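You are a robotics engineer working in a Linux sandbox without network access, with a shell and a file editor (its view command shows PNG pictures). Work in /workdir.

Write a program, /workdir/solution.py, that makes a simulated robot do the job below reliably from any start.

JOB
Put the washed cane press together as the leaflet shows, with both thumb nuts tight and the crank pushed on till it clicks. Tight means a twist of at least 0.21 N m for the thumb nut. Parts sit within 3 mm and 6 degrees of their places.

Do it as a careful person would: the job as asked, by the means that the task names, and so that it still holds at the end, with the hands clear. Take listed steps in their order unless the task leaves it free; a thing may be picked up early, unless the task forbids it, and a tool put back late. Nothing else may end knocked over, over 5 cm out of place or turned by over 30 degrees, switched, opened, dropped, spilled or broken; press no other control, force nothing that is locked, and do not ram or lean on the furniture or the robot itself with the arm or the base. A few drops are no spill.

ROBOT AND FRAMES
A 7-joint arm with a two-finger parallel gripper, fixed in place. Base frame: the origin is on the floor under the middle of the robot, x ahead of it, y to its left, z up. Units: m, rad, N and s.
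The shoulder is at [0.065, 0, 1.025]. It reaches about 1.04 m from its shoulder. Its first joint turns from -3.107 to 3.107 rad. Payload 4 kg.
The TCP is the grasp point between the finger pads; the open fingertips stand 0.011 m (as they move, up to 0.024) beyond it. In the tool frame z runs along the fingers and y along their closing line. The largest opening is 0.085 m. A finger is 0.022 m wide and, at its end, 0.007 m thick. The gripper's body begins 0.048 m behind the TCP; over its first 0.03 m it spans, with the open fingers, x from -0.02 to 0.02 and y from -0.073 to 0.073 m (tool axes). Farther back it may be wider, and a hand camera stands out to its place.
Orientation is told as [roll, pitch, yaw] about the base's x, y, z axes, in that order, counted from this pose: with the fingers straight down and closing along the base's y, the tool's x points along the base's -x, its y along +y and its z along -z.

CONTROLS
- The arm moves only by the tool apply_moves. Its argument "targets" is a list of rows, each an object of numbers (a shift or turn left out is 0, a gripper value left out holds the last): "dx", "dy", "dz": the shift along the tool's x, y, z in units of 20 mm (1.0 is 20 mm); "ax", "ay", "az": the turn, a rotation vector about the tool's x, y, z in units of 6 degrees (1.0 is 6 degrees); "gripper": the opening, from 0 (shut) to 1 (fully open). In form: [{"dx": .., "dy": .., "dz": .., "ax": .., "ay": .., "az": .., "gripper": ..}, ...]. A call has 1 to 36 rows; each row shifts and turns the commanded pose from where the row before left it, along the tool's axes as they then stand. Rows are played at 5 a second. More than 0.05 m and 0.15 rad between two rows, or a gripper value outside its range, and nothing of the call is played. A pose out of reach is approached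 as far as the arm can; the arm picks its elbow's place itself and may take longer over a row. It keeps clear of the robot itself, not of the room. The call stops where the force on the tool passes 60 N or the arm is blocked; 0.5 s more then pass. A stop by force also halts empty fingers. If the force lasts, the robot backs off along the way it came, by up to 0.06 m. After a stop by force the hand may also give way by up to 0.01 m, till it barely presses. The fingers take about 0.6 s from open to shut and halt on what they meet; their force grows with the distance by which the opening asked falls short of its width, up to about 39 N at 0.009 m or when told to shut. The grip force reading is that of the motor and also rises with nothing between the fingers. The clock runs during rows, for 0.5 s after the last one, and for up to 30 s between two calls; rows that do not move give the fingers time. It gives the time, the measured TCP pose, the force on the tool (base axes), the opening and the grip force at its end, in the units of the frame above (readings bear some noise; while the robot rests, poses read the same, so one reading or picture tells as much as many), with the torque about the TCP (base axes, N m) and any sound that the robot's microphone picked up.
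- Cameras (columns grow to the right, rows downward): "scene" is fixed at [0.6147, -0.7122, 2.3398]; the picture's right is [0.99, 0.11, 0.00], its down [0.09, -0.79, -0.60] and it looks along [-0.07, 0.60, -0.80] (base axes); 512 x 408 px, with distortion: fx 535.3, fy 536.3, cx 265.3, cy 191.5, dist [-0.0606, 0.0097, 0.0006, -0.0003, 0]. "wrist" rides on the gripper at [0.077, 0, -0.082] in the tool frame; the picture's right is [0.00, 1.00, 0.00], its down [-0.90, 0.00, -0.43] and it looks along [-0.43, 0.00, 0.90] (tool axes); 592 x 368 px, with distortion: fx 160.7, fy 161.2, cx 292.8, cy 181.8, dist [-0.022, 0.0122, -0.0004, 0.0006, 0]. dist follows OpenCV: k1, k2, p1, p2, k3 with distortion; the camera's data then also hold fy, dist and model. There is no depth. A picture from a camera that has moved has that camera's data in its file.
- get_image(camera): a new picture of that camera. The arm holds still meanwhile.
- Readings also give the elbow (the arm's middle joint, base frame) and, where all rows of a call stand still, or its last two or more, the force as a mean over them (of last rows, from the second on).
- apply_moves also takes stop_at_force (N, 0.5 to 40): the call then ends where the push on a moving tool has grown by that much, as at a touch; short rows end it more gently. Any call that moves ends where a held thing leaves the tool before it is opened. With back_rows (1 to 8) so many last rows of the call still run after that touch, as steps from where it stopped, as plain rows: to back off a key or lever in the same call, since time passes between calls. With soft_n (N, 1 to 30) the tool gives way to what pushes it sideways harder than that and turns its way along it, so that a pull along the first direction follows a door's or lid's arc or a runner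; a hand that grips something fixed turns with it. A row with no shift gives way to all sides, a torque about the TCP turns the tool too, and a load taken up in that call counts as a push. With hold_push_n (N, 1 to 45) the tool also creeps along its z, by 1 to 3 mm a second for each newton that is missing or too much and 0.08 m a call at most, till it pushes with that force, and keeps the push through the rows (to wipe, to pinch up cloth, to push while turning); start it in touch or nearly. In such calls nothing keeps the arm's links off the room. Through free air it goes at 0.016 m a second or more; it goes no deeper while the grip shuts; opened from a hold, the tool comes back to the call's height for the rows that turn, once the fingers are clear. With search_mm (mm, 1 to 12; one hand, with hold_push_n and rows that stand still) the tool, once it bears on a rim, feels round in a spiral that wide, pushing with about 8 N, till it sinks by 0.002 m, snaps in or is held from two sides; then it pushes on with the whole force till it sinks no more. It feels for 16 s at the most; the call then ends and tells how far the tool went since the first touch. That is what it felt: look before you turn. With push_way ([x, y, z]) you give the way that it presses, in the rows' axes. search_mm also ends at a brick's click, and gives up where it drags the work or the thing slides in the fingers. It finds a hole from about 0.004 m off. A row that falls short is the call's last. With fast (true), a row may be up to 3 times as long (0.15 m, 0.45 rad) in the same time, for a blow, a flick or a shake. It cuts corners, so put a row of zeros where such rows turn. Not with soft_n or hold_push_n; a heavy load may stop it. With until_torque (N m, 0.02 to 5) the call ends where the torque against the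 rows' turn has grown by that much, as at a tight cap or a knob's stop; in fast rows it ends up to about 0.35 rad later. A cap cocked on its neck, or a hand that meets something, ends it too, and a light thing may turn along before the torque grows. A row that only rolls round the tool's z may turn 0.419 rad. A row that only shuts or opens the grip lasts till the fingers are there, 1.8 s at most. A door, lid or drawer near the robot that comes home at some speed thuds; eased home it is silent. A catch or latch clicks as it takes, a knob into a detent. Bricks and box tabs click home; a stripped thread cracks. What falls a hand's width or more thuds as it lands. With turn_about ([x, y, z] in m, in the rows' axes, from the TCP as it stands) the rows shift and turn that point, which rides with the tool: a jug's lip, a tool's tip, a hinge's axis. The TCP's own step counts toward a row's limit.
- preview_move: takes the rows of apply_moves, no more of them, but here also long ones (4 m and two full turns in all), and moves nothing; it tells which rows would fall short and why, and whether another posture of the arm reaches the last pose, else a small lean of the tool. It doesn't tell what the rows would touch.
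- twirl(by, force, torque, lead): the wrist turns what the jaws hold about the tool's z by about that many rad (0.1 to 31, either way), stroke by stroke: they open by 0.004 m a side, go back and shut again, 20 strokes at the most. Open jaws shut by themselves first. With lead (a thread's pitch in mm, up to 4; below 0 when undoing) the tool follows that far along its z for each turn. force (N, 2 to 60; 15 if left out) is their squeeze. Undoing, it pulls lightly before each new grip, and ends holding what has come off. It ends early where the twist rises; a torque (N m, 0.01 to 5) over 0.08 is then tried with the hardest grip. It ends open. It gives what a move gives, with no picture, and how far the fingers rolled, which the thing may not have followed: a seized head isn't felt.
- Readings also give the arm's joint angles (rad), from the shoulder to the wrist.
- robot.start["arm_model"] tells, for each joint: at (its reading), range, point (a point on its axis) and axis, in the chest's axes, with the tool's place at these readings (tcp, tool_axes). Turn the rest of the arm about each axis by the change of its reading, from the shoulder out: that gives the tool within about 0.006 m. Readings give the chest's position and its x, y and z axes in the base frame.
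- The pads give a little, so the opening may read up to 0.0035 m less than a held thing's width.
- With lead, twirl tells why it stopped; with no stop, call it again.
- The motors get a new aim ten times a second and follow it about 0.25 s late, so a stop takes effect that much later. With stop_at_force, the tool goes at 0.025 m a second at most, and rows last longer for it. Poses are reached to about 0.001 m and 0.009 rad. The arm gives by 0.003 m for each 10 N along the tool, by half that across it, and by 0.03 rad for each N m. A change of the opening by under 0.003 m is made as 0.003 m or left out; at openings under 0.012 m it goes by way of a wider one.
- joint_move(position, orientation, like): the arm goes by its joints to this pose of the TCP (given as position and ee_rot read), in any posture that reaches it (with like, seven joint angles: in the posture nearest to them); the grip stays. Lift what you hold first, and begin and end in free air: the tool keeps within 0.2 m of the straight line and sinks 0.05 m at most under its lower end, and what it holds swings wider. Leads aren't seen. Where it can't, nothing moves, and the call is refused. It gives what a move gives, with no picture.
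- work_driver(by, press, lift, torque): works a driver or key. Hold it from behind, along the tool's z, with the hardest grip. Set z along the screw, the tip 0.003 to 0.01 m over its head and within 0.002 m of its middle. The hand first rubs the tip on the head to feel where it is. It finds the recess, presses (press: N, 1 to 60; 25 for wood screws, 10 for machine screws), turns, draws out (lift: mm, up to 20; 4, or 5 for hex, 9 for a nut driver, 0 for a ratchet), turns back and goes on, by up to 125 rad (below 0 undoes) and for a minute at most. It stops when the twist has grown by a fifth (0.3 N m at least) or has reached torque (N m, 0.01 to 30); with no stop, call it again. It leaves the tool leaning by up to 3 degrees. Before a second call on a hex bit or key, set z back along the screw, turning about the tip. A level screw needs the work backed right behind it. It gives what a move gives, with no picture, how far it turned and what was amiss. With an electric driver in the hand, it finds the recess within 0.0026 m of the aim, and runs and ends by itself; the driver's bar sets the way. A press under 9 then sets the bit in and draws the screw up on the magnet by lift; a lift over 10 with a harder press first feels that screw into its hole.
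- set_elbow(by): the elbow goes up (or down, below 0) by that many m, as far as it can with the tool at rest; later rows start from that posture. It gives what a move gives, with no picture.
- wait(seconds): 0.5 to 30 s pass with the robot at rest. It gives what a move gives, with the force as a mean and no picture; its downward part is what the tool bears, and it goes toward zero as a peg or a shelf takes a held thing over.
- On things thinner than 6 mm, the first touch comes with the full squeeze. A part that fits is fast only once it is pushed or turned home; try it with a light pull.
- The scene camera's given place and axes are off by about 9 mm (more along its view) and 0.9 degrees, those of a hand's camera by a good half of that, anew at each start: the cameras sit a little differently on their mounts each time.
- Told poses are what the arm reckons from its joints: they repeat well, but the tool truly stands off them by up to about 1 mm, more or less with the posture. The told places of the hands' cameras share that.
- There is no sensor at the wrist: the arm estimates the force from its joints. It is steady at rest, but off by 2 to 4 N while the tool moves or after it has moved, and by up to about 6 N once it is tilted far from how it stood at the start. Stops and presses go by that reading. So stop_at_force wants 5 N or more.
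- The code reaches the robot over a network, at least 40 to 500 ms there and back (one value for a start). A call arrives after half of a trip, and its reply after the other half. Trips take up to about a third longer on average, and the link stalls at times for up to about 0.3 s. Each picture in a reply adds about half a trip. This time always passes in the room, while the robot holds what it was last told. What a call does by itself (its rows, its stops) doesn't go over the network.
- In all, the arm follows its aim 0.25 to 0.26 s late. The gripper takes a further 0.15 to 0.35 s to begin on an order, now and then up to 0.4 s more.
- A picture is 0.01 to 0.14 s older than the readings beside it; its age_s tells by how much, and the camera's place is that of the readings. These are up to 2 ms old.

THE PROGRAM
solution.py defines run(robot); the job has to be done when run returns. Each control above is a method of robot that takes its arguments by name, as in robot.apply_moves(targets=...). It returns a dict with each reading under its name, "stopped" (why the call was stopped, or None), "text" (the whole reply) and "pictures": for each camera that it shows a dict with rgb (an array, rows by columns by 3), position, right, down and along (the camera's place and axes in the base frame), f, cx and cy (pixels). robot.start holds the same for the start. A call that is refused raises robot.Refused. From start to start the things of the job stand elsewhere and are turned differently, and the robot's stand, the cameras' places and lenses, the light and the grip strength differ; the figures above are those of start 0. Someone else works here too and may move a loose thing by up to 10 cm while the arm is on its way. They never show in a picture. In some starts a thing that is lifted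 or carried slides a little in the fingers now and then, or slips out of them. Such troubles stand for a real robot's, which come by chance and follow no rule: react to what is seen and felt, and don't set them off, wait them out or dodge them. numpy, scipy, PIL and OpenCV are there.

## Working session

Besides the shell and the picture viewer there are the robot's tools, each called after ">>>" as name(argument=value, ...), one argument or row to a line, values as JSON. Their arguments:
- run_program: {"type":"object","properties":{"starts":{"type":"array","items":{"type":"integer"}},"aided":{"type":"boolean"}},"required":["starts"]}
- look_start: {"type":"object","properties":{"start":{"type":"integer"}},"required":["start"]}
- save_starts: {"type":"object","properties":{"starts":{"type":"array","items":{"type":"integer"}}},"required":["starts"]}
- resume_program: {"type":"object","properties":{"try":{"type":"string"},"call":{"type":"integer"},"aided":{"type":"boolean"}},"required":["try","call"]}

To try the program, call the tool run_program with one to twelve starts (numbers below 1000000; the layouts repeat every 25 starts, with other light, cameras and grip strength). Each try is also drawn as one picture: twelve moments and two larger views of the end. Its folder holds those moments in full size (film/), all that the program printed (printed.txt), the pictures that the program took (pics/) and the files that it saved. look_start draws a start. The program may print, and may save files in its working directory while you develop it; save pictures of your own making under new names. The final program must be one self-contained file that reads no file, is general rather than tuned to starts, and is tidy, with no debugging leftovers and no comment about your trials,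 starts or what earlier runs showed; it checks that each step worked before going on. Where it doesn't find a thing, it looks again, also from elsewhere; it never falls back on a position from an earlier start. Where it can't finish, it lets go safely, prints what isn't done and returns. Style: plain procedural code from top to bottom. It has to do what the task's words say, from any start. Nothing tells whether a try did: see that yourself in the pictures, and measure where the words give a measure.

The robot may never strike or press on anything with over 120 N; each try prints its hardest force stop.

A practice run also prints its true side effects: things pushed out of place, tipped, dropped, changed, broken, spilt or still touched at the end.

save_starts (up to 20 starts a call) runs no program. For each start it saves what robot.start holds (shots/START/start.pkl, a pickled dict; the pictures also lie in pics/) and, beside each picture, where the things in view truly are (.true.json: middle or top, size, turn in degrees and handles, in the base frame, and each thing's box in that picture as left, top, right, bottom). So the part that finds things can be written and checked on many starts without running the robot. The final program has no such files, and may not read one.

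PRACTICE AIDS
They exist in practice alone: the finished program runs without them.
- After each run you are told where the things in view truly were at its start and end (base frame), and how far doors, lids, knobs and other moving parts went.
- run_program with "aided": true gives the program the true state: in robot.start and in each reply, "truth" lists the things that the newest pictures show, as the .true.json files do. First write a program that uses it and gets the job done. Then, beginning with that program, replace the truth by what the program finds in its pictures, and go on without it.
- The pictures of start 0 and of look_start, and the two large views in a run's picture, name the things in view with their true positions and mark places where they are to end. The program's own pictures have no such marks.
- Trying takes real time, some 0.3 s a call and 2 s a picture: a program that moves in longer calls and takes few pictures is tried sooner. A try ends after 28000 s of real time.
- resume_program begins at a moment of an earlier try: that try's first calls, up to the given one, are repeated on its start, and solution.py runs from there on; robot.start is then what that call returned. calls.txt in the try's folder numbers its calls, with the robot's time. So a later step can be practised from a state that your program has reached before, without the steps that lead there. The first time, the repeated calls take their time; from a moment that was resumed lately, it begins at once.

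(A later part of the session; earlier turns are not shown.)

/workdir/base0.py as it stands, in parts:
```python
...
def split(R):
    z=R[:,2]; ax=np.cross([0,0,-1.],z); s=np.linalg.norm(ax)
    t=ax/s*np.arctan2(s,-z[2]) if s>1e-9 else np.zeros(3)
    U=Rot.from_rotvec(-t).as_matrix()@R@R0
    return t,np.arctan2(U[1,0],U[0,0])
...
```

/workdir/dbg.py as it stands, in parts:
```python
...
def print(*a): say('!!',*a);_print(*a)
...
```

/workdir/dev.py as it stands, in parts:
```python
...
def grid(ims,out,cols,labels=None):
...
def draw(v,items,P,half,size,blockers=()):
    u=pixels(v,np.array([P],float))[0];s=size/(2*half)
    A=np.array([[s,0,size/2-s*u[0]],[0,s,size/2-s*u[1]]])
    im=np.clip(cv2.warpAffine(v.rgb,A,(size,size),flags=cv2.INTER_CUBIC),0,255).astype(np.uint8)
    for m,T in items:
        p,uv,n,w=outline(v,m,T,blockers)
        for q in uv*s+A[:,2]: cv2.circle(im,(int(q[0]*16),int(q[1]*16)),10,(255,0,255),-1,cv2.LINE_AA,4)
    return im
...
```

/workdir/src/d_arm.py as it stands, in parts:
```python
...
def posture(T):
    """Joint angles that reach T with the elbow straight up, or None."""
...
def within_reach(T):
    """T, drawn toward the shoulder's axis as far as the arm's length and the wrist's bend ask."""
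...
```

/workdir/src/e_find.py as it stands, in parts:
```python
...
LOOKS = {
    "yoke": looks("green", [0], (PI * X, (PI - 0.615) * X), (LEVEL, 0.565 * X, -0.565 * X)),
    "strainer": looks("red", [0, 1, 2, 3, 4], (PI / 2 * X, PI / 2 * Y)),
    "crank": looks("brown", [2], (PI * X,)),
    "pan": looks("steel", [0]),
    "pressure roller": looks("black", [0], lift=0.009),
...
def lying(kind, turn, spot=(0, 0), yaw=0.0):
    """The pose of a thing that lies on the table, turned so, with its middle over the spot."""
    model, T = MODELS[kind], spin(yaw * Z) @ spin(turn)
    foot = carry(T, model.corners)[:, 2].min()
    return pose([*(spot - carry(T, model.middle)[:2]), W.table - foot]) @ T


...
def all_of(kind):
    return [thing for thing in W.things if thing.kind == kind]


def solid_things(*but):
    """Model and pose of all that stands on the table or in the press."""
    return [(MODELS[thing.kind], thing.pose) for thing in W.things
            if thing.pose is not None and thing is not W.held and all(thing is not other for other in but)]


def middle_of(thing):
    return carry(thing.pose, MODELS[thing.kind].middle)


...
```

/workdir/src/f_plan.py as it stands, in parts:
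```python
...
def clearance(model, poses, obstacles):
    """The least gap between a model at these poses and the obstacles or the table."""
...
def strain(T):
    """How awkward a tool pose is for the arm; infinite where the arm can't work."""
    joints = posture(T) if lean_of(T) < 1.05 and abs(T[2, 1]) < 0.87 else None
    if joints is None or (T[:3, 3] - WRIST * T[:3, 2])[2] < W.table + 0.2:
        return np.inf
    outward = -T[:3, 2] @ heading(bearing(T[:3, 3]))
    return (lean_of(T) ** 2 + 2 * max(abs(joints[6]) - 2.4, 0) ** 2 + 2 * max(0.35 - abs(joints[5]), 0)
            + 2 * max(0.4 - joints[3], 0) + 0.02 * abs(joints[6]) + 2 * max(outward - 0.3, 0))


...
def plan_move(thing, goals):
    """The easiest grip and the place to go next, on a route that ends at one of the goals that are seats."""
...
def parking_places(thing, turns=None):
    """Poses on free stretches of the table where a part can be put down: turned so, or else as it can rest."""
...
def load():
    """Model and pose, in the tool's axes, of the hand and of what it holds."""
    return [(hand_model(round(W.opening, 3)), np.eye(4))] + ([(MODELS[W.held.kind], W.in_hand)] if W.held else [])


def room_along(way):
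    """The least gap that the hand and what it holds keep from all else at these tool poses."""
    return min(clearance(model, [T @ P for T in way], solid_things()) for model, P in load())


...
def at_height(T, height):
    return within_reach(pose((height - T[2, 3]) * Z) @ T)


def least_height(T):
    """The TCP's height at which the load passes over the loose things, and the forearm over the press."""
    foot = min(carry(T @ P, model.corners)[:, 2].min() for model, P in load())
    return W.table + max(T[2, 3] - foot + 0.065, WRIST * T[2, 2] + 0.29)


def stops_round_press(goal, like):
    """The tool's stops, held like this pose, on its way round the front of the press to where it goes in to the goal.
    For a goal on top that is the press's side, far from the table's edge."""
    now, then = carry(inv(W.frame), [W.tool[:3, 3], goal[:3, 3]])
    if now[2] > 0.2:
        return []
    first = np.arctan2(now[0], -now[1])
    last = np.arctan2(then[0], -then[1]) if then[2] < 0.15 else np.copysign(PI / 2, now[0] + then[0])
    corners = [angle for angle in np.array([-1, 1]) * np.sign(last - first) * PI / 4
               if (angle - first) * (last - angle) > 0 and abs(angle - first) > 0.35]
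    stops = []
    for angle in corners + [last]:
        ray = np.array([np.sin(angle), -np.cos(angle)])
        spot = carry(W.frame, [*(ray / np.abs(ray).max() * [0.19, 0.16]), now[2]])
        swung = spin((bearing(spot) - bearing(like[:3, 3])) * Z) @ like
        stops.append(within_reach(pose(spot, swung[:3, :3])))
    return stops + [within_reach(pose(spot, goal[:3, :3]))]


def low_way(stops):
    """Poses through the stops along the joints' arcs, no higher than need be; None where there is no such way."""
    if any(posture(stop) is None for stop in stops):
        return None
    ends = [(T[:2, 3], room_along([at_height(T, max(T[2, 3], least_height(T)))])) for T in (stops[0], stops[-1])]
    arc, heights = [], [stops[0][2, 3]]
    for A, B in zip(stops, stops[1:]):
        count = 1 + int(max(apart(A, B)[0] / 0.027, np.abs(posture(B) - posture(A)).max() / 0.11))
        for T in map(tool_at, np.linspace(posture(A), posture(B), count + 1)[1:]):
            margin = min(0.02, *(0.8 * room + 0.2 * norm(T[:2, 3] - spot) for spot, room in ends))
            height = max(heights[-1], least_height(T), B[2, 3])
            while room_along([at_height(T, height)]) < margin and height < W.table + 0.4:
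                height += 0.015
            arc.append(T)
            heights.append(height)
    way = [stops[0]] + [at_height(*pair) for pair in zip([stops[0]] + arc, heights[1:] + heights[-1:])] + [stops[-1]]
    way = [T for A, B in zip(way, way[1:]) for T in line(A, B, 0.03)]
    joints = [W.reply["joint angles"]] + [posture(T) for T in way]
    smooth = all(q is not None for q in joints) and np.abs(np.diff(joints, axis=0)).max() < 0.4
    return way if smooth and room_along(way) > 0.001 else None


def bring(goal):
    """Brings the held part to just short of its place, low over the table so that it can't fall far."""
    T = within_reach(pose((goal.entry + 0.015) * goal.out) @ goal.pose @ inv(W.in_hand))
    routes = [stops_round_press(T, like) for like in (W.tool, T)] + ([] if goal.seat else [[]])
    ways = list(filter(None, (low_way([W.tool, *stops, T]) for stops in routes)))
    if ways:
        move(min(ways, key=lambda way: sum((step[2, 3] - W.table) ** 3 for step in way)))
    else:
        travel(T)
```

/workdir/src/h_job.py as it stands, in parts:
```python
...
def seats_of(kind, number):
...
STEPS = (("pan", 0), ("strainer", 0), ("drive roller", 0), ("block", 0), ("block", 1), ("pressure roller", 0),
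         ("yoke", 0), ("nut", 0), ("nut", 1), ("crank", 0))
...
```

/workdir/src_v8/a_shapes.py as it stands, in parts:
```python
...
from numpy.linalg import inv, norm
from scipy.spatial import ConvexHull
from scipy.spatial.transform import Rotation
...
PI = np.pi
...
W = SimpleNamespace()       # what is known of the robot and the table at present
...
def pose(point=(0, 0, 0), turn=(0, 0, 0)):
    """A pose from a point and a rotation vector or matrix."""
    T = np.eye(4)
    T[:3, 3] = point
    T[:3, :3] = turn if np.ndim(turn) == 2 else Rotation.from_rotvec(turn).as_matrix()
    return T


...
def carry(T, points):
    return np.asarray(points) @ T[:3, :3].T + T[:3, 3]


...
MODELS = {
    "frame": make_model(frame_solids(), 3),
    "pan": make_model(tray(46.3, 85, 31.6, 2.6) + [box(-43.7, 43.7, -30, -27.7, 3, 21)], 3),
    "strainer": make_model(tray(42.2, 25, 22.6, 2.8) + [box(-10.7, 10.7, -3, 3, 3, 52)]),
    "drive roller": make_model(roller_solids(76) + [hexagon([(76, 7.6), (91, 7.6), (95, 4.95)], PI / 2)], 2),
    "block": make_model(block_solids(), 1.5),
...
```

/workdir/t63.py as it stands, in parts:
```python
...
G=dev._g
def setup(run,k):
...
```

```bash
cd /workdir && grep -n "" runs/047_start12/log.txt | grep -B12 -A3 "#435" | cut -c1-200; sed -n '420,437p' runs/047_start12/calls.txt | cut -c1-220; grep -B6 "DROP strainer" runs/047_start9/log.txt | cut -c1-200; cat > t71.py <<'E'
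from t63 import *
ims=[];lab=[]
run='047_start17';L=pickle.load(open(f'runs/{run}/log.pkl','rb'))
V=setup(run,35);t=all_of('pan')[0];m=MODELS['pan']
for k,v in zip((27,28,29,30,34,35),V(27,28,29,30,34,35)):
    ims.append(draw(v,[(m,t.pose)],middle_of(t),80 if k<30 else 150,380));lab.append(k)
grid(ims,'v/g1.png',3,lab)
E
python t71.py; grep "plan pan" runs/047_start17/log.txt | head -8
```

```text
92:  close_in[72..73] True err[-0.3, -0.3, -0.7] tilt 90
93:  held[74] #397 0.65 moved [-0.0, 0.1, -0.4] [0.0, -0.6, -0.1] open 27.5 err[-0.9, 0.2, -0.7] tilt 90
94:  bring #397..398 2.5s off 0.9 mm 0.2 deg dq 0.13
95:  held[75] #400 0.71 moved [-0.0, -0.1, 0.1] [-0.0, -0.5, 0.1] open 27.5 err[-0.6, -0.5, -0.6] tilt 91
96:  held[76] #405 0.73 moved [0.0, -0.0, 0.0] [0.0, -0.0, -0.0] open 27.5 err[-0.8, -0.0, -1.3] tilt 91
97:  #410 apply_moves {'stop_at_force': 6} stopped in row 10: the force on the tool changed by as much as was ask [-0.5, 0.3, 1.4] {}
98:  held[77] #412 0.72 moved [-0.0, 0.0, -0.1] [-0.0, -0.4, 0.0] open 27.5 err[-0.3, -0.1, -1.0] tilt 91
99:  put [-0.5, 0.1, 0.3][0.0, -0.5, -0.1]
100:  plan block None
101:  plan block ([0.0, 0.0, 18.0], [0.0, 1.0, 0.0], 'lean 48/42', False, '[141.0, -125.9, -0.1][0.0, -0.1, 105.1]')
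102:  close_in[78..79] True err[1.1, 0.1, -0.5] tilt 90
103:  held[80] #432 0.57 moved [1.2, 0.1, 1.1] [0.0, 0.2, 0.0] open 28.1 err[-0.1, -0.5, -1.9] tilt 94
104:  #435 apply_moves {} stopped in row 11: the held thing left the tool; the commanded pose is [3.0, -2.5, 2.5] {'heard': 'thud'}
105:!! lost at [ 142. -127.   55.]
106:!! Setback: the block left the fingers
107:  #436 apply_moves {}  [2.3, -2.1, 2.5] {'heard': 'thud'}
420 825.8 s get_image
421 828.0 s apply_moves
422 828.8 s apply_moves
423 829.8 s wait
424 829.9 s get_image
425 831.0 s apply_moves
426 831.7 s apply_moves
427 832.5 s apply_moves
428 834.4 s apply_moves
429 836.6 s apply_moves
430 838.1 s apply_moves
431 839.1 s wait
432 839.2 s get_image
433 842.4 s apply_moves
434 847.8 s joint_move
435 850.5 s apply_moves
436 852.4 s apply_moves
437 854.9 s apply_moves
== strainer 192 t 438.5
  plan strainer ([0.0, 0.0, 44.0], [1.0, 0.0, 0.0], 'lean 12/12', True, '[0.2, -84.8, 16.0][0.0, -0.0, 180.0]')
  close_in[39..40] True err[-1.1, -0.3, -0.2] tilt 0
  held[41] #211 0.66 moved [-0.2, 0.0, -0.8] [-0.0, -1.2, 0.1] open 24.0 err[-0.5, -0.8, 1.0] tilt 0
  #212 apply_moves {}  [1.4, 0.1, 0.0] {'heard': 'thud, thud'}
  #213 wait {'seconds': 2}  [1.5, 0.1, 0.0] {'heard': 'thud'}
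!! DROP strainer row 14 at [178. -44. 256.] -> [([274.0, -505.0, -714.0], 0)]
  plan pan ([0.0, -84.0, 22.0], [0.0, 1.0, 0.0], 'lean 6/6', True, '[0.0, -29.6, 12.0][0.0, 0.0, -0.0]')
  plan pan ([0.0, -84.0, 22.0], [0.0, 1.0, 0.0], 'lean 4/12', True, '[0.0, -29.6, 12.0][0.0, 0.0, -0.0]')
  plan pan ([0.0, -84.0, 22.0], [0.0, 1.0, 0.0], 'lean 9/18', True, '[0.0, -29.6, 12.0][0.0, 0.0, -0.0]')
  plan pan ([0.0, -84.0, 22.0], [0.0, 1.0, 0.0], 'lean 18/18', True, '[0.0, -29.6, 12.0][0.0, 0.0, -0.0]')
  plan pan ([0.0, -84.0, 22.0], [0.0, 1.0, 0.0], 'lean 19/18', True, '[0.0, -29.6, 12.0][0.0, 0.0, -0.0]')
  plan pan ([0.0, -84.0, 22.0], [0.0, 1.0, 0.0], 'lean 18/18', True, '[0.0, -29.6, 12.0][0.0, 0.0, -0.0]')
  plan pan ([0.0, -84.0, 22.0], [0.0, 1.0, 0.0], 'lean 30/6', True, '[0.0, -29.6, 12.0][0.0, 0.0, -0.0]')
  plan pan ([0.0, -84.0, 22.0], [0.0, 1.0, 0.0], 'lean 18/18', True, '[0.0, -29.6, 12.0][0.0, 0.0, -0.0]')
```

View /workdir/v/g1.png

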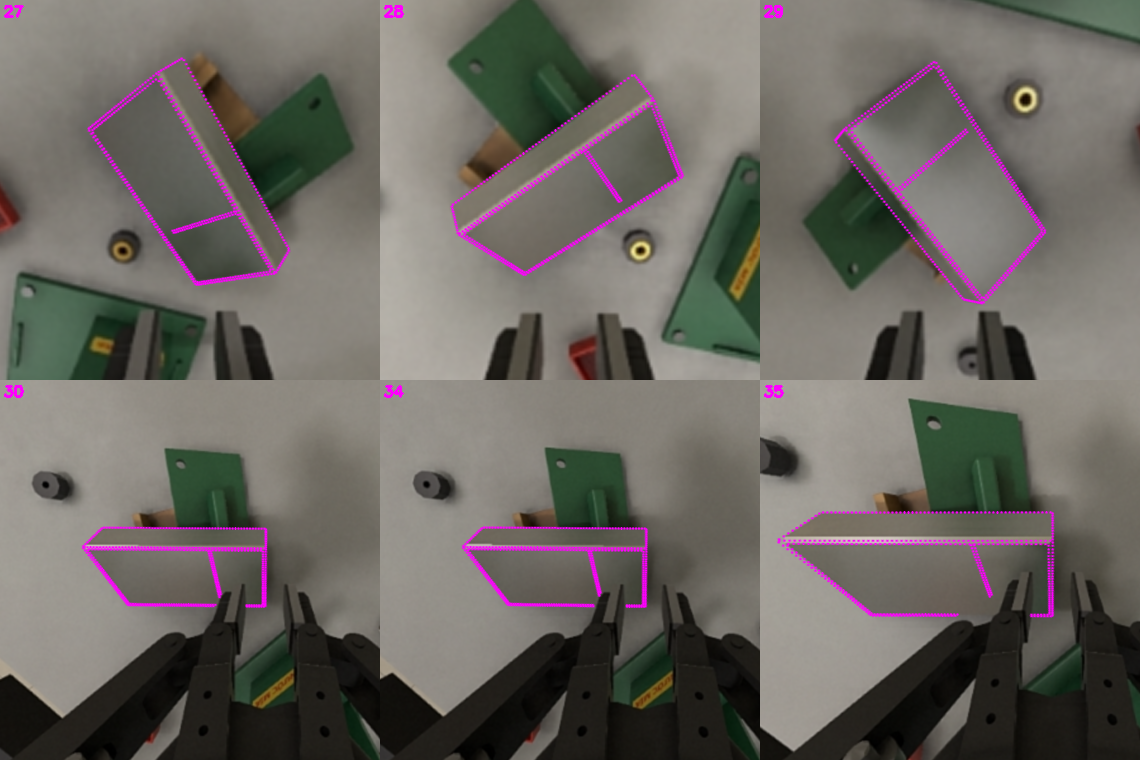

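```bash
cd /workdir && cat t60.py
```

```text
from dev import *
import dev
G=dev._g
def run_one(run):
    fs=sorted(glob.glob(f'runs/{run}/state_*.pkl'),key=lambda f:int(f.split('_')[-1][:-4]))
    out=[]
    for f,(kind,n) in zip(fs,STEPS):
        vars(W).update(pickle.load(open(f,'rb')))
        for t in W.things: t.mistaken=[]
        W.front=-.288
        G['see_shaft']=lambda:0.2
        thing=sorted((t for t in all_of(kind) if not t.fixed),key=lambda t:t.pose is None)[0]
        if thing.pose is None: continue
        seats=seats_of(kind,n)
        plan=plan_move(thing,seats) or plan_move(thing,seats+parking_places(thing))
        if plan is None: out.append(kind+' NOPLAN');continue
        grip,goal=plan
        W.held,W.grip,W.in_hand,W.opening=thing,grip,inv(grip.pose),grip.width
        W.tool=within_reach(pose(.04*Z)@thing.pose@grip.pose);W.reply={'joint angles':posture(W.tool)}
        got=[None];G['move']=lambda w:got.append(w);G['travel']=lambda T:None
        t0=time.process_time();bring(goal);way=got[-1];dt=time.process_time()-t0
        if way is None: print(run,kind,posture(W.tool).round(2),posture(goal.pose@grip.pose).round(2),carry(inv(W.frame),W.tool[:3,3]).round(3))
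        if way is None: out.append(kind[:3]+' NONE');continue
        P=np.array([carry(inv(W.frame)@T@W.in_hand,MODELS[kind].middle) for T in way])
        hi=P[:,2]>.135
        first=P[hi][0] if hi.any() else None
        PATHS.append((kind,P))
        
        if hi.sum()>(20 if kind not in('crank','strainer') else 0) or len(way)>60: out.append('%s%s %d/%d%s pk%d'%(kind[:3],'' if goal.seat else '(park)',hi.sum(),len(way),'' if first is None else '@%d,%d'%(first[0]*100,first[1]*100),P[:,2].max()*100))
    return run[-3:]+' '+' | '.join(out)
PATHS=[]
if __name__=='__main__':
    from multiprocessing import Pool
    runs=[r.split('/')[1] for a in sys.argv[1:] for r in sorted(glob.glob(f'runs/{a}*'))]
    for l in Pool(2).imap(run_one,runs): print(l,flush=True)
```

```bash
cd /workdir && cat > t72.py <<'E'
from t63 import *
import collections
WHY=[]
src=open('src/f_plan.py').read();f=src[src.index('def low_way'):src.index('def bring')]
f=f.replace("        return None\n","        WHY.append('stop');return None\n",1).replace("    return way if smooth","    WHY.append('ok' if smooth and room_along(way)>.001 else 'none q' if any(q is None for q in joints) else 'jump%s@%d/%d'%(np.unravel_index(np.abs(np.diff(joints,axis=0)).argmax(),(len(way),7))[1],np.abs(np.diff(joints,axis=0)).max(1).argmax(),len(way)) if not smooth else 'room %.3f@%d/%d'%(room_along(way),np.argmin([room_along([T]) for T in way]),len(way)));G['JJ']=joints\n    return way if smooth")
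G['WHY']=WHY;G['G']=G;exec(f,G)
def trial(thing,kind,n,joints=None):
    seats=seats_of(kind,n)
    plan=plan_move(thing,seats) or plan_move(thing,seats+parking_places(thing))
    if plan is None: return 'noplan',None,None
    grip,goal=plan
    W.held,W.grip,W.in_hand,W.opening=thing,grip,inv(grip.pose),grip.width
    W.tool=within_reach(pose(.04*Z)@thing.pose@grip.pose);W.reply={'joint angles':posture(W.tool) if joints is None else joints}
    got=[None];G['move']=lambda w:got.append(w);G['travel']=lambda T:None;WHY.clear()
    bring(goal);way=got[-1];W.held=None
    if way is None: return 'NONE %s %s %s %s'%('seat' if goal.seat else 'park',WHY,posture(W.tool).round(2).tolist(),posture(goal.pose@grip.pose).round(2).tolist()),None,goal
    return 'ok',np.array([carry(inv(W.frame)@T@W.in_hand,MODELS[kind].middle) for T in way]),goal
G['see_shaft']=lambda:0.2
if __name__=='__main__':
    for run,k,kind in (('047_start9',40,'strainer'),('047_start12',78,'block')):
        setup(run,k);t=min(all_of(kind),key=lambda t:norm(middle_of(t)-pickle.load(open(f'runs/{run}/log.pkl','rb'))[k]['tool'][:3,3]))
        r,P,goal=trial(t,kind,0);print(r,WHY,carry(inv(W.frame),middle_of(t)).round(3));print(None if P is None else (P*1e3).round()[::2].tolist())
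E
python t72.py; sed -n '205,213p' runs/047_start9/calls.txt
```

```text
ok ['ok', 'ok'] [0.028 0.172 0.026]
[[28.0, 172.0, 91.0], [59.0, 148.0, 121.0], [88.0, 121.0, 136.0], [95.0, 113.0, 184.0], [101.0, 105.0, 232.0], [121.0, 80.0, 256.0], [148.0, 33.0, 256.0], [170.0, -18.0, 256.0], [184.0, -72.0, 256.0], [191.0, -129.0, 256.0], [166.0, -152.0, 256.0], [117.0, -146.0, 256.0], [69.0, -147.0, 256.0], [23.0, -152.0, 256.0], [0.0, -157.0, 256.0], [0.0, -108.0, 256.0], [0.0, -85.0, 228.0], [0.0, -85.0, 172.0], [0.0, -85.0, 115.0]]
NONE park ['jump6@30/37', 'jump6@26/36', 'jump6@28/33'] [1.01, 0.8, 0.0, 2.1, 1.39, 0.86, 0.33] [0.02, 0.82, 0.0, 2.35, 1.0, -0.75, 0.04] ['jump6@30/37', 'jump6@26/36', 'jump6@28/33'] [ 0.141 -0.126  0.011]
None
205 458.8 s apply_moves
206 459.8 s apply_moves
207 462.1 s apply_moves
208 464.0 s apply_moves
209 465.8 s apply_moves
210 467.0 s wait
211 467.2 s get_image
212 472.3 s apply_moves
213 475.0 s wait
```

```bash
cd /workdir && cat > t73.py <<'E'
from t72 import *
def one(run):
    fs=sorted(glob.glob(f'runs/{run}/state_*.pkl'),key=lambda f:int(f.split('_')[-1][:-4]));out=[]
    if len(fs)!=11: return out
    rng=np.random.default_rng(int(run[-3:]))
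    for f,(kind,n) in zip(fs,STEPS):
        if 'roller' in kind: continue
        for rep in range(2):
            vars(W).update(pickle.load(open(f,'rb')));W.front=-.288
            thing=sorted((t for t in all_of(kind) if not t.fixed),key=lambda t:t.pose is None)[0]
            if thing.pose is None: break
            if rep:
                for _ in range(100):
                    rests=LOOKS[kind].rests;spot=carry(W.frame,[rng.uniform(-.36,.36),rng.uniform(-.24,.15),0])[:2]
                    T=lying(kind,rests[rng.integers(len(rests))],spot,rng.uniform(0,7))
                    if clearance(MODELS[kind],[pose(.003*Z)@T],solid_things(thing))>.0045: break
                thing.pose=T
            for hop in range(4):
                r,P,goal=trial(thing,kind,n)
                out.append((rep,kind,r,None if P is None else int((P[:,2]>.135).sum()),run,carry(inv(W.frame),middle_of(thing)).round(2).tolist()))
                if goal is None or goal.seat: break
                thing.pose=goal.pose
    return out
if __name__=='__main__':
    from multiprocessing import Pool
    runs=[r.split('/')[1] for a in sys.argv[1:] for r in sorted(glob.glob(f'runs/{a}*'))]
    R=sum(Pool(2).map(one,runs,1),[])
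    for rep in (0,1):
        for kind in ('pan','strainer','block','yoke','nut','crank'):
            S=[x for x in R if x[0]==rep and x[1]==kind];h=[x[3] for x in S if x[3] is not None]
            print(rep,kind,len(S),'noplan',sum(x[2]=='noplan' for x in S),'NONE',sum(x[2].startswith('NONE') for x in S),'high rows mean %.1f max %d'%(np.mean(h),max(h)))
    for x in R:
        if x[2].startswith('NONE'): print(x[0],x[1],x[2],x[4][-3:],x[5])
E
time python t73.py 040 044 039 2>&1 | cut -c1-230
```

```text
0 pan 27 noplan 0 NONE 0 high rows mean 19.8 max 40
0 strainer 27 noplan 0 NONE 0 high rows mean 7.5 max 37
0 block 54 noplan 0 NONE 2 high rows mean 17.9 max 61
0 yoke 27 noplan 0 NONE 0 high rows mean 17.3 max 34
0 nut 54 noplan 0 NONE 0 high rows mean 15.4 max 17
0 crank 29 noplan 0 NONE 0 high rows mean 0.0 max 0
1 pan 28 noplan 0 NONE 0 high rows mean 21.8 max 62
1 strainer 48 noplan 0 NONE 13 high rows mean 2.8 max 28
1 block 77 noplan 2 NONE 26 high rows mean 12.1 max 31
1 yoke 51 noplan 0 NONE 12 high rows mean 15.5 max 58
1 nut 87 noplan 0 NONE 29 high rows mean 17.1 max 85
1 crank 34 noplan 0 NONE 0 high rows mean 13.0 max 54
1 strainer NONE park ['jump6@25/33', 'jump6@27/36', 'jump6@26/33'] [0.49, 0.95, 0.0, 1.45, 0.74, 1.32, 0.67] [0.0, 0.72, 0.0, 2.44, 0.0, -0.75, 0.0] 154 [-0.2, -0.0, 0.04]
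1 block NONE seat ['jump6@25/59', 'jump6@25/61'] [0.4, 1.41, 0.0, 0.36, 0.49, 1.93, 0.76] [-0.8, 0.52, 0.0, 2.13, 1.31, -0.58, -0.66] 154 [-0.27, 0.07, 0.01]
1 block NONE seat ['jump6@56/57', 'jump6@62/63'] [-1.27, 0.7, 0.0, 2.31, 0.7, -0.63, -0.12] [-0.52, 0.43, 0.0, 2.34, 0.8, -0.54, 2.79] 154 [0.24, -0.22, 0.01]
1 nut NONE seat ['jump6@59/63', 'jump6@52/55'] [-0.35, 0.73, 0.0, 2.15, -0.95, 0.86, -0.32] [-0.58, 0.18, 0.0, 2.31, 1.34, -0.43, -0.91] 154 [-0.3, -0.16, 0.02]
1 block NONE park ['jump4@38/44', 'jump4@34/41', 'jump4@31/38'] [0.22, 1.11, 0.0, 0.97, 0.07, 1.69, 0.1] [0.59, 0.98, 0.0, 2.28, -1.04, -1.0, -0.13] 155 [0.11, -0.18, 0.01]
1 block NONE seat ['jump6@40/59', 'jump4@41/59'] [-0.11, 1.08, 0.0, 1.15, -0.77, 1.22, -0.98] [0.47, 0.49, 0.0, 2.21, 0.59, -0.43, -0.33] 155 [0.15, -0.02, 0.01]
1 nut NONE park ['jump6@16/43', 'jump6@1/49', 'jump6@1/29'] [0.19, 1.04, 0.0, 1.32, 1.04, -0.11, -0.95] [0.28, 1.09, 0.0, 1.27, 0.78, 1.16, 0.82] 155 [0.27, 0.14, 0.01]
1 nut NONE seat ['jump6@33/55', 'jump6@23/55'] [-0.46, 1.11, 0.0, 1.05, -0.65, 1.4, -0.85] [0.84, 0.29, 0.0, 2.15, -1.46, -0.42, 1.04] 155 [0.29, -0.2, 0.02]
1 block NONE seat ['jump6@0/82', 'jump6@3/73'] [1.03, 0.88, 0.0, 1.66, -1.54, -0.42, -2.13] [0.31, 0.51, 0.0, 2.13, 0.9, -0.44, -0.53] 156 [-0.13, 0.14, 0.01]
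1 block NONE seat ['jump4@68/131', 'jump6@19/51'] [1.13, 0.86, 0.0, 1.7, 1.52, 0.51, 0.95] [0.62, 0.47, 0.0, 2.24, 0.3, -0.42, -0.16] 156 [-0.16, 0.11, 0.01]
1 nut NONE seat ['jump6@37/56', 'jump6@19/46'] [0.41, 0.87, 0.0, 1.46, 0.34, 1.25, 0.5] [0.58, 0.34, 0.0, 2.44, 0.28, -0.7, -0.11] 156 [0.14, -0.2, 0.02]
1 strainer NONE park ['jump6@33/41', 'jump6@28/36', 'jump6@29/36'] [1.68, 0.77, 0.0, 1.93, 0.91, 1.06, 0.46] [0.86, 0.72, 0.0, 2.42, 0.19, -0.73, -0.0] 157 [-0.21, -0.21, 0.04]
1 block NONE seat ['jump6@46/75', 'jump4@37/66'] [0.01, 1.3, 0.0, 0.62, -0.79, 1.13, -1.54] [0.37, 0.58, 0.0, 1.98, 0.98, -0.37, -0.66] 157 [0.27, 0.1, 0.01]
1 yoke NONE park ['jump6@22/29', 'jump6@22/30', 'jump6@22/29'] [1.47, 1.05, 0.0, 1.31, 0.86, 1.4, -0.86] [0.42, 0.95, 0.0, 2.2, 1.14, -1.01, -1.56] 157 [-0.2, -0.08, 0.03]
1 nut NONE park ['jump6@9/30', 'jump6@4/25', 'jump6@4/22'] [0.94, 0.8, 0.0, 2.06, 0.15, -0.57, -0.06] [1.25, 1.15, 0.0, 1.11, 0.53, 1.44, 0.62] 157 [-0.23, 0.01, 0.01]
1 nut NONE seat ['jump4@12/73', 'jump6@4/49'] [0.11, 0.69, 0.0, 2.48, 1.18, -0.74, 0.04] [1.1, 0.85, 0.0, 1.09, 0.79, 1.54, 1.09] 157 [-0.06, -0.21, 0.02]
1 yoke NONE park ['jump6@24/31', 'jump6@22/30', 'jump6@21/28'] [1.5, 1.05, 0.0, 1.31, 0.84, 1.41, -0.88] [0.45, 0.95, 0.0, 2.26, 1.08, -1.04, -1.5] 158 [-0.21, -0.04, 0.03]
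1 nut NONE park ['jump4@3/56', 'jump4@3/55', 'jump4@3/49'] [0.48, 0.78, 0.0, 2.19, 1.25, -0.77, -0.22] [0.83, 1.37, 0.0, 0.58, -0.52, 1.72, -0.77] 158 [-0.17, -0.06, 0.01]
1 block NONE park ['jump6@9/42', 'jump6@5/39', 'jump6@6/33'] [0.41, 0.85, 0.0, 1.86, -0.72, -0.47, 0.37] [-0.07, 1.2, 0.0, 0.97, -0.81, 1.18, -1.1] 159 [0.27, 0.03, 0.01]
1 strainer NONE park ['jump6@30/38', 'jump6@25/34', 'jump6@27/34'] [1.78, 0.74, 0.0, 2.04, 1.23, 0.91, 0.46] [0.92, 0.72, 0.0, 2.46, 0.12, -0.77, 0.01] 160 [-0.28, -0.13, 0.04]
1 block NONE park ['jump4@36/42', 'jump4@38/44', 'jump4@35/41'] [0.77, 1.07, 0.0, 1.06, -0.24, 1.6, -0.35] [0.43, 0.98, 0.0, 2.26, 1.08, -0.98, 0.1] 160 [-0.17, -0.09, 0.01]
1 nut NONE seat ['jump4@3/74', 'jump4@4/65'] [0.77, 0.77, 0.0, 1.99, 1.36, -0.56, -0.58] [0.11, 0.81, 0.0, 1.17, -0.84, 1.4, -1.17] 160 [-0.28, -0.0, 0.02]
1 block NONE seat ['jump4@31/53', 'jump6@16/43'] [1.54, 0.93, 0.0, 1.52, 0.38, 1.36, 0.36] [0.62, 0.47, 0.0, 2.24, 0.31, -0.42, -0.17] 161 [-0.25, -0.22, 0.01]
1 yoke NONE park ['jump4@8/45', 'jump4@4/50', 'jump4@4/43'] [1.87, 0.78, 0.0, 2.45, -1.29, -0.98, 1.47] [0.41, 0.95, 0.0, 2.17, -1.45, 1.01, 1.55] 161 [-0.27, -0.15, 0.03]
1 nut NONE park ['jump4@6/43', 'jump6@5/30', 'jump6@5/25'] [0.38, 0.84, 0.0, 1.91, -1.28, -0.65, 0.51] [-0.29, 1.18, 0.0, 1.05, -0.74, 1.27, -0.92] 161 [0.3, -0.1, 0.01]
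1 block NONE park ['jump6@7/27', 'jump6@4/29', 'jump6@4/26'] [0.86, 0.76, 0.0, 2.38, -0.86, -0.84, 0.0] [0.05, 1.0, 0.0, 1.5, -0.71, 1.15, -0.62] 162 [0.14, -0.1, 0.01]
1 block NONE seat ['jump6@23/120', 'jump6@67/70'] [1.72, 0.74, 0.0, 2.11, -1.38, -0.63, -2.7] [0.93, 0.47, 0.0, 2.24, -0.27, -0.42, 0.15] 162 [-0.29, -0.1, 0.01]
1 yoke NONE park ['jump6@33/46', 'jump6@23/36', 'jump6@23/31'] [1.06, 1.11, 0.0, 1.18, -0.62, 1.66, 1.23] [1.61, 1.0, 0.0, 2.42, -0.64, -1.25, 1.19] 162 [-0.31, -0.23, 0.03]
1 nut NONE seat ['jump6@8/50', 'jump6@5/46'] [0.43, 0.69, 0.0, 2.48, 0.09, -0.76, 0.0] [1.28, 0.83, 0.0, 1.12, 0.72, 1.64, 0.96] 162 [0.14, -0.1, 0.02]
1 block NONE park ['jump4@44/46', 'jump4@32/34', 'jump4@28/30'] [0.86, 1.26, 0.0, 0.78, 0.87, 1.33, 1.16] [-0.09, 0.83, 0.0, 2.15, 1.32, -0.68, -0.23] 163 [0.14, 0.12, 0.01]
1 block NONE seat ['jump4@33/51', 'jump4@33/50'] [-0.12, 1.25, 0.0, 0.73, -0.53, 1.68, -0.77] [0.77, 0.47, 0.0, 2.26, 0.02, -0.42, -0.01] 163 [0.25, -0.09, 0.01]
1 yoke NONE park ['none q', 'jump6@33/49', 'jump6@33/47'] [1.45, 1.23, 0.0, 0.86, 0.85, 1.56, -0.65] [1.38, 0.96, 0.0, 2.08, -0.91, -0.94, -1.47] 163 [-0.19, 0.04, 0.03]
1 nut NONE park ['jump4@6/41', 'jump4@4/35', 'jump6@4/26'] [0.77, 0.82, 0.0, 2.0, 1.3, -0.7, -0.43] [1.42, 1.23, 0.0, 0.9, 0.43, 1.61, 0.55] 163 [-0.25, -0.01, 0.01]
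1 nut NONE seat ['jump4@10/75', 'jump4@7/60'] [0.2, 0.72, 0.0, 2.21, -0.99, -0.6, 0.27] [1.21, 0.78, 0.0, 1.24, 0.75, 1.55, 0.97] 163 [0.35, -0.23, 0.02]
1 strainer NONE park ['jump4@48/49', 'jump4@49/50', 'jump4@43/44'] [1.75, 0.98, 0.0, 1.67, 0.73, 1.4, 0.38] [1.46, 0.57, 0.0, 2.47, -1.1, -0.47, 0.19] 164 [-0.13, -0.2, 0.04]
1 block NONE seat ['jump6@50/53', 'jump6@48/51'] [1.27, 1.05, 0.0, 1.21, 0.96, 0.9, 1.23] [0.93, 0.47, 0.0, 2.25, -0.27, -0.42, 0.15] 164 [-0.13, 0.14, 0.01]
1 nut NONE seat ['jump4@5/77', 'jump4@2/65'] [0.81, 0.7, 0.0, 2.31, 1.28, -0.69, -0.19] [0.31, 0.99, 0.0, 0.79, -0.74, 1.76, -1.08] 164 [-0.22, -0.15, 0.02]
1 strainer NONE park ['jump6@25/33', 'jump6@26/35', 'jump6@26/33'] [1.53, 1.01, 0.0, 1.29, 0.73, 1.39, 0.74] [1.09, 0.72, 0.0, 2.34, -0.05, -0.65, 0.01] 165 [-0.21, -0.06, 0.04]
1 block NONE park ['jump6@54/55', 'jump6@52/53', 'jump6@46/47'] [0.89, 0.8, 0.0, 2.06, 0.9, -0.64, -0.29] [1.4, 0.9, 0.0, 1.83, -1.39, -0.55, -2.51] 165 [-0.27, -0.0, 0.01]
0 block NONE seat ['jump6@26/38', 'jump6@22/34'] [0.58, 0.71, 0.0, 2.39, -0.33, -0.8, 0.02] [0.78, 0.46, 0.0, 2.26, 0.02, -0.42, -0.01] 165 [0.12, -0.07, 0.02]
1 nut NONE park ['jump4@6/46', 'jump4@4/52', 'jump4@4/46'] [0.59, 0.77, 0.0, 2.27, 1.07, -0.78, -0.12] [0.91, 1.12, 0.0, 1.2, -0.57, 1.37, -0.63] 165 [-0.16, -0.07, 0.01]
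1 strainer NONE seat ['stop', 'stop'] [0.71, 0.77, 0.0, 1.89, 0.96, 0.93, 0.61] [0.35, 0.75, 0.0, 2.5, 0.4, -0.94, 0.06] 178 [0.15, -0.18, 0.03]
1 strainer NONE park ['jump6@50/53', 'jump6@54/58', 'jump4@39/42'] [1.68, 0.94, 0.0, 1.46, 0.75, 1.31, 0.67] [1.64, 0.72, 0.0, 2.38, -1.16, -0.71, 0.06] 180 [-0.35, -0.11, 0.04]
1 yoke NONE park ['jump4@37/43', 'jump4@37/43', 'jump4@36/42'] [1.32, 1.14, 0.0, 1.08, 0.7, 1.63, -0.97] [0.27, 0.96, 0.0, 2.3, 1.12, -1.06, -1.38] 180 [-0.19, -0.06, 0.03]
1 nut NONE seat ['none q', 'none q'] [0.56, 0.53, 0.0, 2.43, -0.45, -0.35, 0.17] [0.07, 0.51, 0.0, 2.07, -1.54, 0.96, -0.67] 180 [-0.01, -0.15, 0.02]
1 block NONE seat ['jump6@43/73', 'jump4@38/67'] [-0.26, 0.89, 0.0, 1.64, -0.85, 1.04, -0.7] [0.31, 0.52, 0.0, 2.13, 0.91, -0.45, -0.53] 181 [0.17, -0.14, 0.01]
1 nut NONE seat ['jump6@14/52', 'jump6@5/45'] [1.14, 0.89, 0.0, 1.77, -0.26, -0.36, 0.16] [0.32, 0.79, 0.0, 1.13, -0.64, 1.6, -0.99] 181 [-0.33, 0.13, 0.02]
1 yoke NONE park ['jump6@33/43', 'jump6@26/41', 'jump6@26/33'] [0.57, 1.41, 0.0, 0.43, 0.98, 1.44, -0.39] [-0.41, 0.97, 0.0, 2.29, 1.14, -1.06, -1.31] 182 [0.33, 0.02, 0.03]
1 nut NONE park ['jump4@5/37', 'jump4@3/37', 'jump4@3/34'] [0.48, 0.78, 0.0, 2.19, 1.24, -0.77, -0.22] [1.25, 1.15, 0.0, 1.11, 0.53, 1.44, 0.62] 182 [-0.17, -0.11, 0.01]
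1 strainer NONE seat ['stop', 'stop'] [0.55, 1.31, 0.0, 0.61, -0.72, 1.67, -0.98] [0.38, 0.66, 0.0, 2.43, 0.43, -0.69, -0.03] 183 [-0.2, 0.06, 0.02]
1 block NONE park ['jump4@8/28', 'jump4@6/27', 'jump4@6/25'] [0.04, 0.76, 0.0, 2.49, 0.48, -0.93, 0.07] [-0.15, 1.11, 0.0, 1.2, -0.56, 1.38, -0.63] 183 [0.12, -0.13, 0.01]
1 yoke NONE park ['jump6@33/48', 'jump6@24/40', 'jump6@29/38'] [0.66, 0.85, 0.0, 1.89, 1.19, 1.06, -1.12] [-0.51, 0.99, 0.0, 2.43, 0.91, -1.16, -1.31] 183 [0.23, -0.2, 0.03]
1 nut NONE park ['jump6@2/76', 'jump4@0/46', 'jump4@0/33'] [1.36, 0.79, 0.0, 2.14, -1.55, -0.81, 0.29] [0.83, 1.37, 0.0, 0.58, -0.52, 1.72, -0.77] 183 [-0.14, -0.08, 0.01]
1 nut NONE seat ['jump4@49/80', 'jump4@41/71'] [1.52, 0.9, 0.0, 1.59, 1.0, 0.91, 0.87] [0.99, 0.3, 0.0, 2.13, 1.54, 0.52, -2.07] 183 [-0.3, -0.01, 0.02]
1 strainer NONE park ['jump6@25/33', 'jump6@23/32', 'jump6@24/31'] [1.36, 1.23, 0.0, 0.67, 0.69, 1.53, 1.12] [0.99, 0.85, 0.0, 1.97, 0.08, -0.52, -0.04] 184 [-0.21, 0.09, 0.04]
1 block NONE park ['jump6@22/29', 'jump6@21/29', 'jump6@21/27'] [1.36, 0.96, 0.0, 1.55, 1.21, 0.89, 0.85] [0.94, 0.85, 0.0, 2.01, 0.16, -0.46, -0.07] 184 [-0.18, 0.06, 0.01]
1 yoke NONE park ['jump6@24/31', 'jump6@24/33', 'jump4@31/37'] [1.44, 1.09, 0.0, 1.2, 0.87, 1.42, -0.79] [0.39, 0.95, 0.0, 2.28, 1.13, -1.04, -1.47] 185 [-0.2, 0.0, 0.03]
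1 nut NONE seat ['jump4@11/55', 'jump4@8/55'] [0.02, 0.69, 0.0, 2.37, 0.55, -0.66, -0.06] [0.11, 0.81, 0.0, 1.17, -0.84, 1.4, -1.17] 185 [0.15, -0.13, 0.02]
1 block NONE park ['jump4@12/41', 'jump4@11/42', 'jump4@11/39'] [-0.0, 0.77, 0.0, 2.41, 0.51, -0.87, 0.02] [-0.21, 0.95, 0.0, 1.66, -0.92, 0.96, -0.65] 140 [0.2, -0.13, 0.01]
1 block NONE seat ['jump6@43/55', 'jump6@36/48'] [-0.02, 1.39, 0.0, 0.42, -0.87, 1.29, 1.63] [0.78, 0.47, 0.0, 2.26, 0.01, -0.42, -0.01] 140 [0.33, 0.14, 0.02]
1 nut NONE park ['jump6@7/39', 'jump6@3/38', 'jump6@3/23'] [1.23, 0.84, 0.0, 1.94, -1.03, -0.6, 0.43] [0.9, 1.24, 0.0, 0.88, -0.55, 1.53, -0.73] 140 [-0.18, 0.06, 0.01]
1 nut NONE park ['jump6@9/32', 'jump6@8/33', 'jump6@8/31'] [-0.7, 0.77, 0.0, 2.26, -0.38, -0.73, 0.06] [-1.24, 0.9, 0.0, 1.87, -1.46, 0.69, -0.58] 146 [0.17, -0.12, 0.01]
1 nut NONE seat ['jump6@30/53', 'jump6@38/46'] [-0.67, 1.16, 0.0, 0.77, 0.31, 1.63, 0.62] [-0.83, 0.36, 0.0, 2.41, 1.06, -0.82, -0.38] 146 [0.17, -0.12, 0.02]
1 strainer NONE park ['jump6@22/29', 'jump6@21/29', 'jump6@21/28'] [1.13, 1.19, 0.0, 0.76, 0.4, 1.81, 0.58] [0.84, 0.82, 0.0, 2.5, 0.18, -1.01, 0.04] 148 [-0.18, -0.11, 0.04]
1 nut NONE seat ['none q', 'none q'] [0.14, 0.58, 0.0, 2.48, 1.53, -0.62, -0.12] [1.05, 0.32, 0.0, 2.28, -1.51, -0.78, -2.46] 148 [-0.03, -0.19, 0.02]
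1 strainer NONE park ['jump4@23/33', 'jump4@19/30', 'jump4@19/28'] [0.98, 0.91, 0.0, 1.25, 0.09, 1.49, 0.14] [1.23, 1.04, 0.0, 2.46, -0.62, -1.33, -0.24] 149 [-0.21, -0.14, 0.04]
1 block NONE seat ['none q', 'none q'] [0.2, 0.85, 0.0, 1.75, -1.11, -0.32, 0.76] [0.19, 0.55, 0.0, 2.05, 1.15, -0.47, 2.46] 149 [0.3, -0.03, 0.01]
1 yoke NONE park ['jump4@11/47', 'jump4@9/44', 'jump4@9/40'] [1.01, 0.84, 0.0, 1.99, -0.81, -0.73, -1.15] [1.31, 1.24, 0.0, 1.07, 1.13, 1.22, -0.8] 149 [-0.14, 0.11, 0.03]
1 nut NONE park ['jump4@58/60', 'jump4@60/62', 'jump4@56/58'] [0.35, 0.78, 0.0, 1.94, -1.06, 0.87, -0.57] [0.31, 0.91, 0.0, 2.12, 1.36, -0.81, -0.15] 149 [-0.18, -0.1, 0.01]
1 nut NONE seat ['jump4@34/63', 'jump4@31/59'] [1.03, 1.23, 0.0, 0.77, 0.36, 1.79, 0.5] [0.84, 0.29, 0.0, 2.15, -1.46, -0.42, 1.04] 149 [-0.16, -0.06, 0.02]
0 block NONE seat ['jump4@33/52', 'jump4@33/52'] [1.14, 1.1, 0.0, 1.09, 0.99, 1.07, -1.98] [0.49, 0.55, 0.0, 2.05, 0.69, -0.35, -0.46] 150 [-0.07, 0.1, 0.02]
1 block NONE seat ['none q', 'none q'] [0.17, 1.26, 0.0, 0.7, -0.4, 1.8, 2.58] [0.49, 0.55, 0.0, 2.05, 0.69, -0.35, 2.68] 150 [0.13, -0.12, 0.01]
1 nut NONE seat ['jump4@9/51', 'jump6@7/51'] [0.35, 0.7, 0.0, 2.31, 0.21, -0.6, -0.04] [0.23, 0.84, 0.0, 1.11, -0.87, 1.34, -1.26] 150 [0.13, -0.11, 0.02]
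1 yoke NONE park ['jump6@6/33', 'jump4@5/34', 'jump4@4/28'] [1.8, 0.78, 0.0, 2.47, -1.21, -0.99, 1.45] [0.51, 1.06, 0.0, 1.59, -0.85, 1.3, 1.14] 151 [-0.21, -0.19, 0.03]
1 nut NONE seat ['jump6@5/45', 'jump6@4/50'] [1.05, 0.76, 0.0, 2.03, -0.01, -0.38, 0.0] [0.23, 0.85, 0.0, 1.1, -0.87, 1.35, -1.27] 151 [-0.22, -0.01, 0.02]
1 strainer NONE park ['jump6@18/24', 'jump6@18/26', 'jump6@18/22'] [1.04, 0.92, 0.0, 1.61, 0.75, 1.23, 0.56] [0.11, 0.72, 0.0, 2.41, 0.95, -0.72, -0.02] 152 [-0.17, -0.1, 0.03]
1 block NONE seat ['jump6@50/52', 'jump6@50/52'] [-0.99, 0.74, 0.0, 2.09, -1.3, 0.77, -0.45] [-0.02, 0.39, 0.0, 2.46, 0.03, -0.54, -0.01] 152 [0.25, -0.08, 0.01]
1 block NONE seat ['stop', 'stop'] [-0.12, 0.93, 0.0, 1.52, 1.15, 0.75, -2.09] [0.4, 0.41, 0.0, 2.4, -0.59, -0.54, -2.89] 152 [0.34, 0.1, 0.01]
1 nut NONE seat ['jump6@1/73', 'jump4@0/43'] [0.76, 0.74, 0.0, 2.1, -1.51, -0.66, 0.46] [-0.44, 0.77, 0.0, 1.27, -0.74, 1.56, -0.94] 152 [-0.12, -0.01, 0.02]
1 strainer NONE park ['jump4@38/44', 'jump4@31/38', 'jump4@33/38'] [1.32, 1.13, 0.0, 0.9, 0.75, 1.33, 1.16] [0.9, 0.95, 0.0, 1.63, -0.86, -0.36, 0.58] 153 [-0.22, 0.1, 0.04]
1 block NONE seat ['stop', 'stop'] [0.84, 0.99, 0.0, 1.37, -0.69, 1.24, 2.4] [0.31, 0.52, 0.0, 2.13, 0.9, -0.45, 2.62] 153 [-0.34, -0.09, 0.01]
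1 yoke NONE park ['none q', 'jump4@31/47', 'jump4@31/45'] [1.47, 1.03, 0.0, 1.37, 1.14, 1.12, -0.72] [1.35, 0.96, 0.0, 2.27, -0.79, -1.06, -1.64] 153 [-0.25, 0.07, 0.03]
real	4m38.063s
user	9m6.380s
sys	0m0.175s
```

```bash
cd /workdir && python - <<'E'
p='src/f_plan.py';s=open(p).read()
s=s.replace("2 * max(0.35 - abs(joints[5]), 0)\n","2 * max(0.35 - abs(joints[5]), 0) + 0.7 * (joints[5] < 0)\n")
s=s.replace('''    corners = [angle for angle in np.array([-1, 1]) * np.sign(last - first) * PI / 4
''','''    corners = [angle for angle in np.array([-3, -1, 1, 3]) * np.sign(last - first) * PI / 4
''')
s=s.replace('''            height = max(heights[-1], least_height(T), B[2, 3])
''','''            height = max(least_height(T), B[2, 3])
''')
s=s.replace('''    way = [stops[0]] + [at_height(*pair) for pair in zip([stops[0]] + arc, heights[1:] + heights[-1:])] + [stops[-1]]
''','''    way = [stops[0], *map(at_height, [stops[0]] + arc, maximum_filter1d(heights, 3)), stops[-1]]
''')
open(p,'w').write(s)
p='src/a_shapes.py';s=open(p).read()
s=s.replace("from scipy.spatial import ConvexHull","from scipy.ndimage import maximum_filter1d\nfrom scipy.spatial import ConvexHull")
open(p,'w').write(s)
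E
sed -i "s/        if x\[2\].startswith('NONE'): print/        if x[2].startswith('NONE') and x[0]==0: print/" t73.py; time python t73.py 040 044 039 2>&1 | cut -c1-230; python t72.py | cut -c1-700
```

```text
0 pan 27 noplan 0 NONE 0 high rows mean 19.5 max 40
0 strainer 27 noplan 0 NONE 0 high rows mean 0.7 max 9
0 block 54 noplan 0 NONE 2 high rows mean 16.3 max 25
0 yoke 27 noplan 0 NONE 1 high rows mean 16.9 max 30
0 nut 54 noplan 0 NONE 0 high rows mean 15.4 max 17
0 crank 29 noplan 0 NONE 0 high rows mean 0.0 max 0
1 pan 28 noplan 0 NONE 0 high rows mean 20.6 max 46
1 strainer 48 noplan 0 NONE 1 high rows mean 0.4 max 9
1 block 77 noplan 2 NONE 19 high rows mean 10.5 max 23
1 yoke 51 noplan 0 NONE 1 high rows mean 15.9 max 28
1 nut 87 noplan 0 NONE 13 high rows mean 15.0 max 90
1 crank 34 noplan 0 NONE 0 high rows mean 7.2 max 38
0 block NONE seat ['jump6@32/44', 'jump6@28/40'] [0.58, 0.71, 0.0, 2.39, -0.33, -0.8, 0.02] [0.78, 0.46, 0.0, 2.26, 0.02, -0.42, -0.01] 165 [0.12, -0.07, 0.02]
0 yoke NONE seat ['jump6@19/36', 'jump4@29/59'] [1.08, 1.18, 0.0, 0.52, -0.09, 1.35, 0.76] [0.38, 0.37, 0.0, 1.87, -0.65, 0.39, 0.94] 149 [-0.39, 0.13, 0.02]
0 block NONE seat ['jump4@33/51', 'jump4@33/51'] [1.14, 1.1, 0.0, 1.09, 0.99, 1.07, -1.98] [0.49, 0.55, 0.0, 2.05, 0.69, -0.35, -0.46] 150 [-0.07, 0.1, 0.02]
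ok ['ok', 'ok'] [0.028 0.172 0.026]
[[28.0, 172.0, 86.0], [55.0, 174.0, 106.0], [109.0, 173.0, 106.0], [164.0, 167.0, 106.0], [199.0, 147.0, 106.0], [211.0, 110.0, 106.0], [219.0, 67.0, 106.0], [221.0, 17.0, 106.0], [217.0, -37.0, 106.0], [210.0, -81.0, 106.0], [204.0, -111.0, 106.0], [196.0, -142.0, 98.0], [166.0, -152.0, 91.0], [117.0, -146.0, 91.0], [69.0, -146.0, 91.0], [23.0, -152.0, 91.0], [0.0, -157.0, 91.0], [0.0, -108.0, 91.0], [0.0, -85.0, 87.0]]
ok ['ok', 'ok', 'ok'] [ 0.141 -0.126  0.011]
[[141.0, -126.0, 77.0], [177.0, -169.0, 80.0], [195.0, -214.0, 82.0], [198.0, -254.0, 84.0], [186.0, -284.0, 86.0], [166.0, -299.0, 87.0], [141.0, -298.0, 88.0], [120.0, -280.0, 88.0], [107.0, -247.0, 88.0], [106.0, -214.0, 87.0], [110.0, -190.0, 87.0], [119.0, -164.0, 86.0], [133.0, -139.0, 86.0], [141.0, -126.0, 69.0]]
real	4m58.619s
user	9m43.715s
sys	0m0.223s
```

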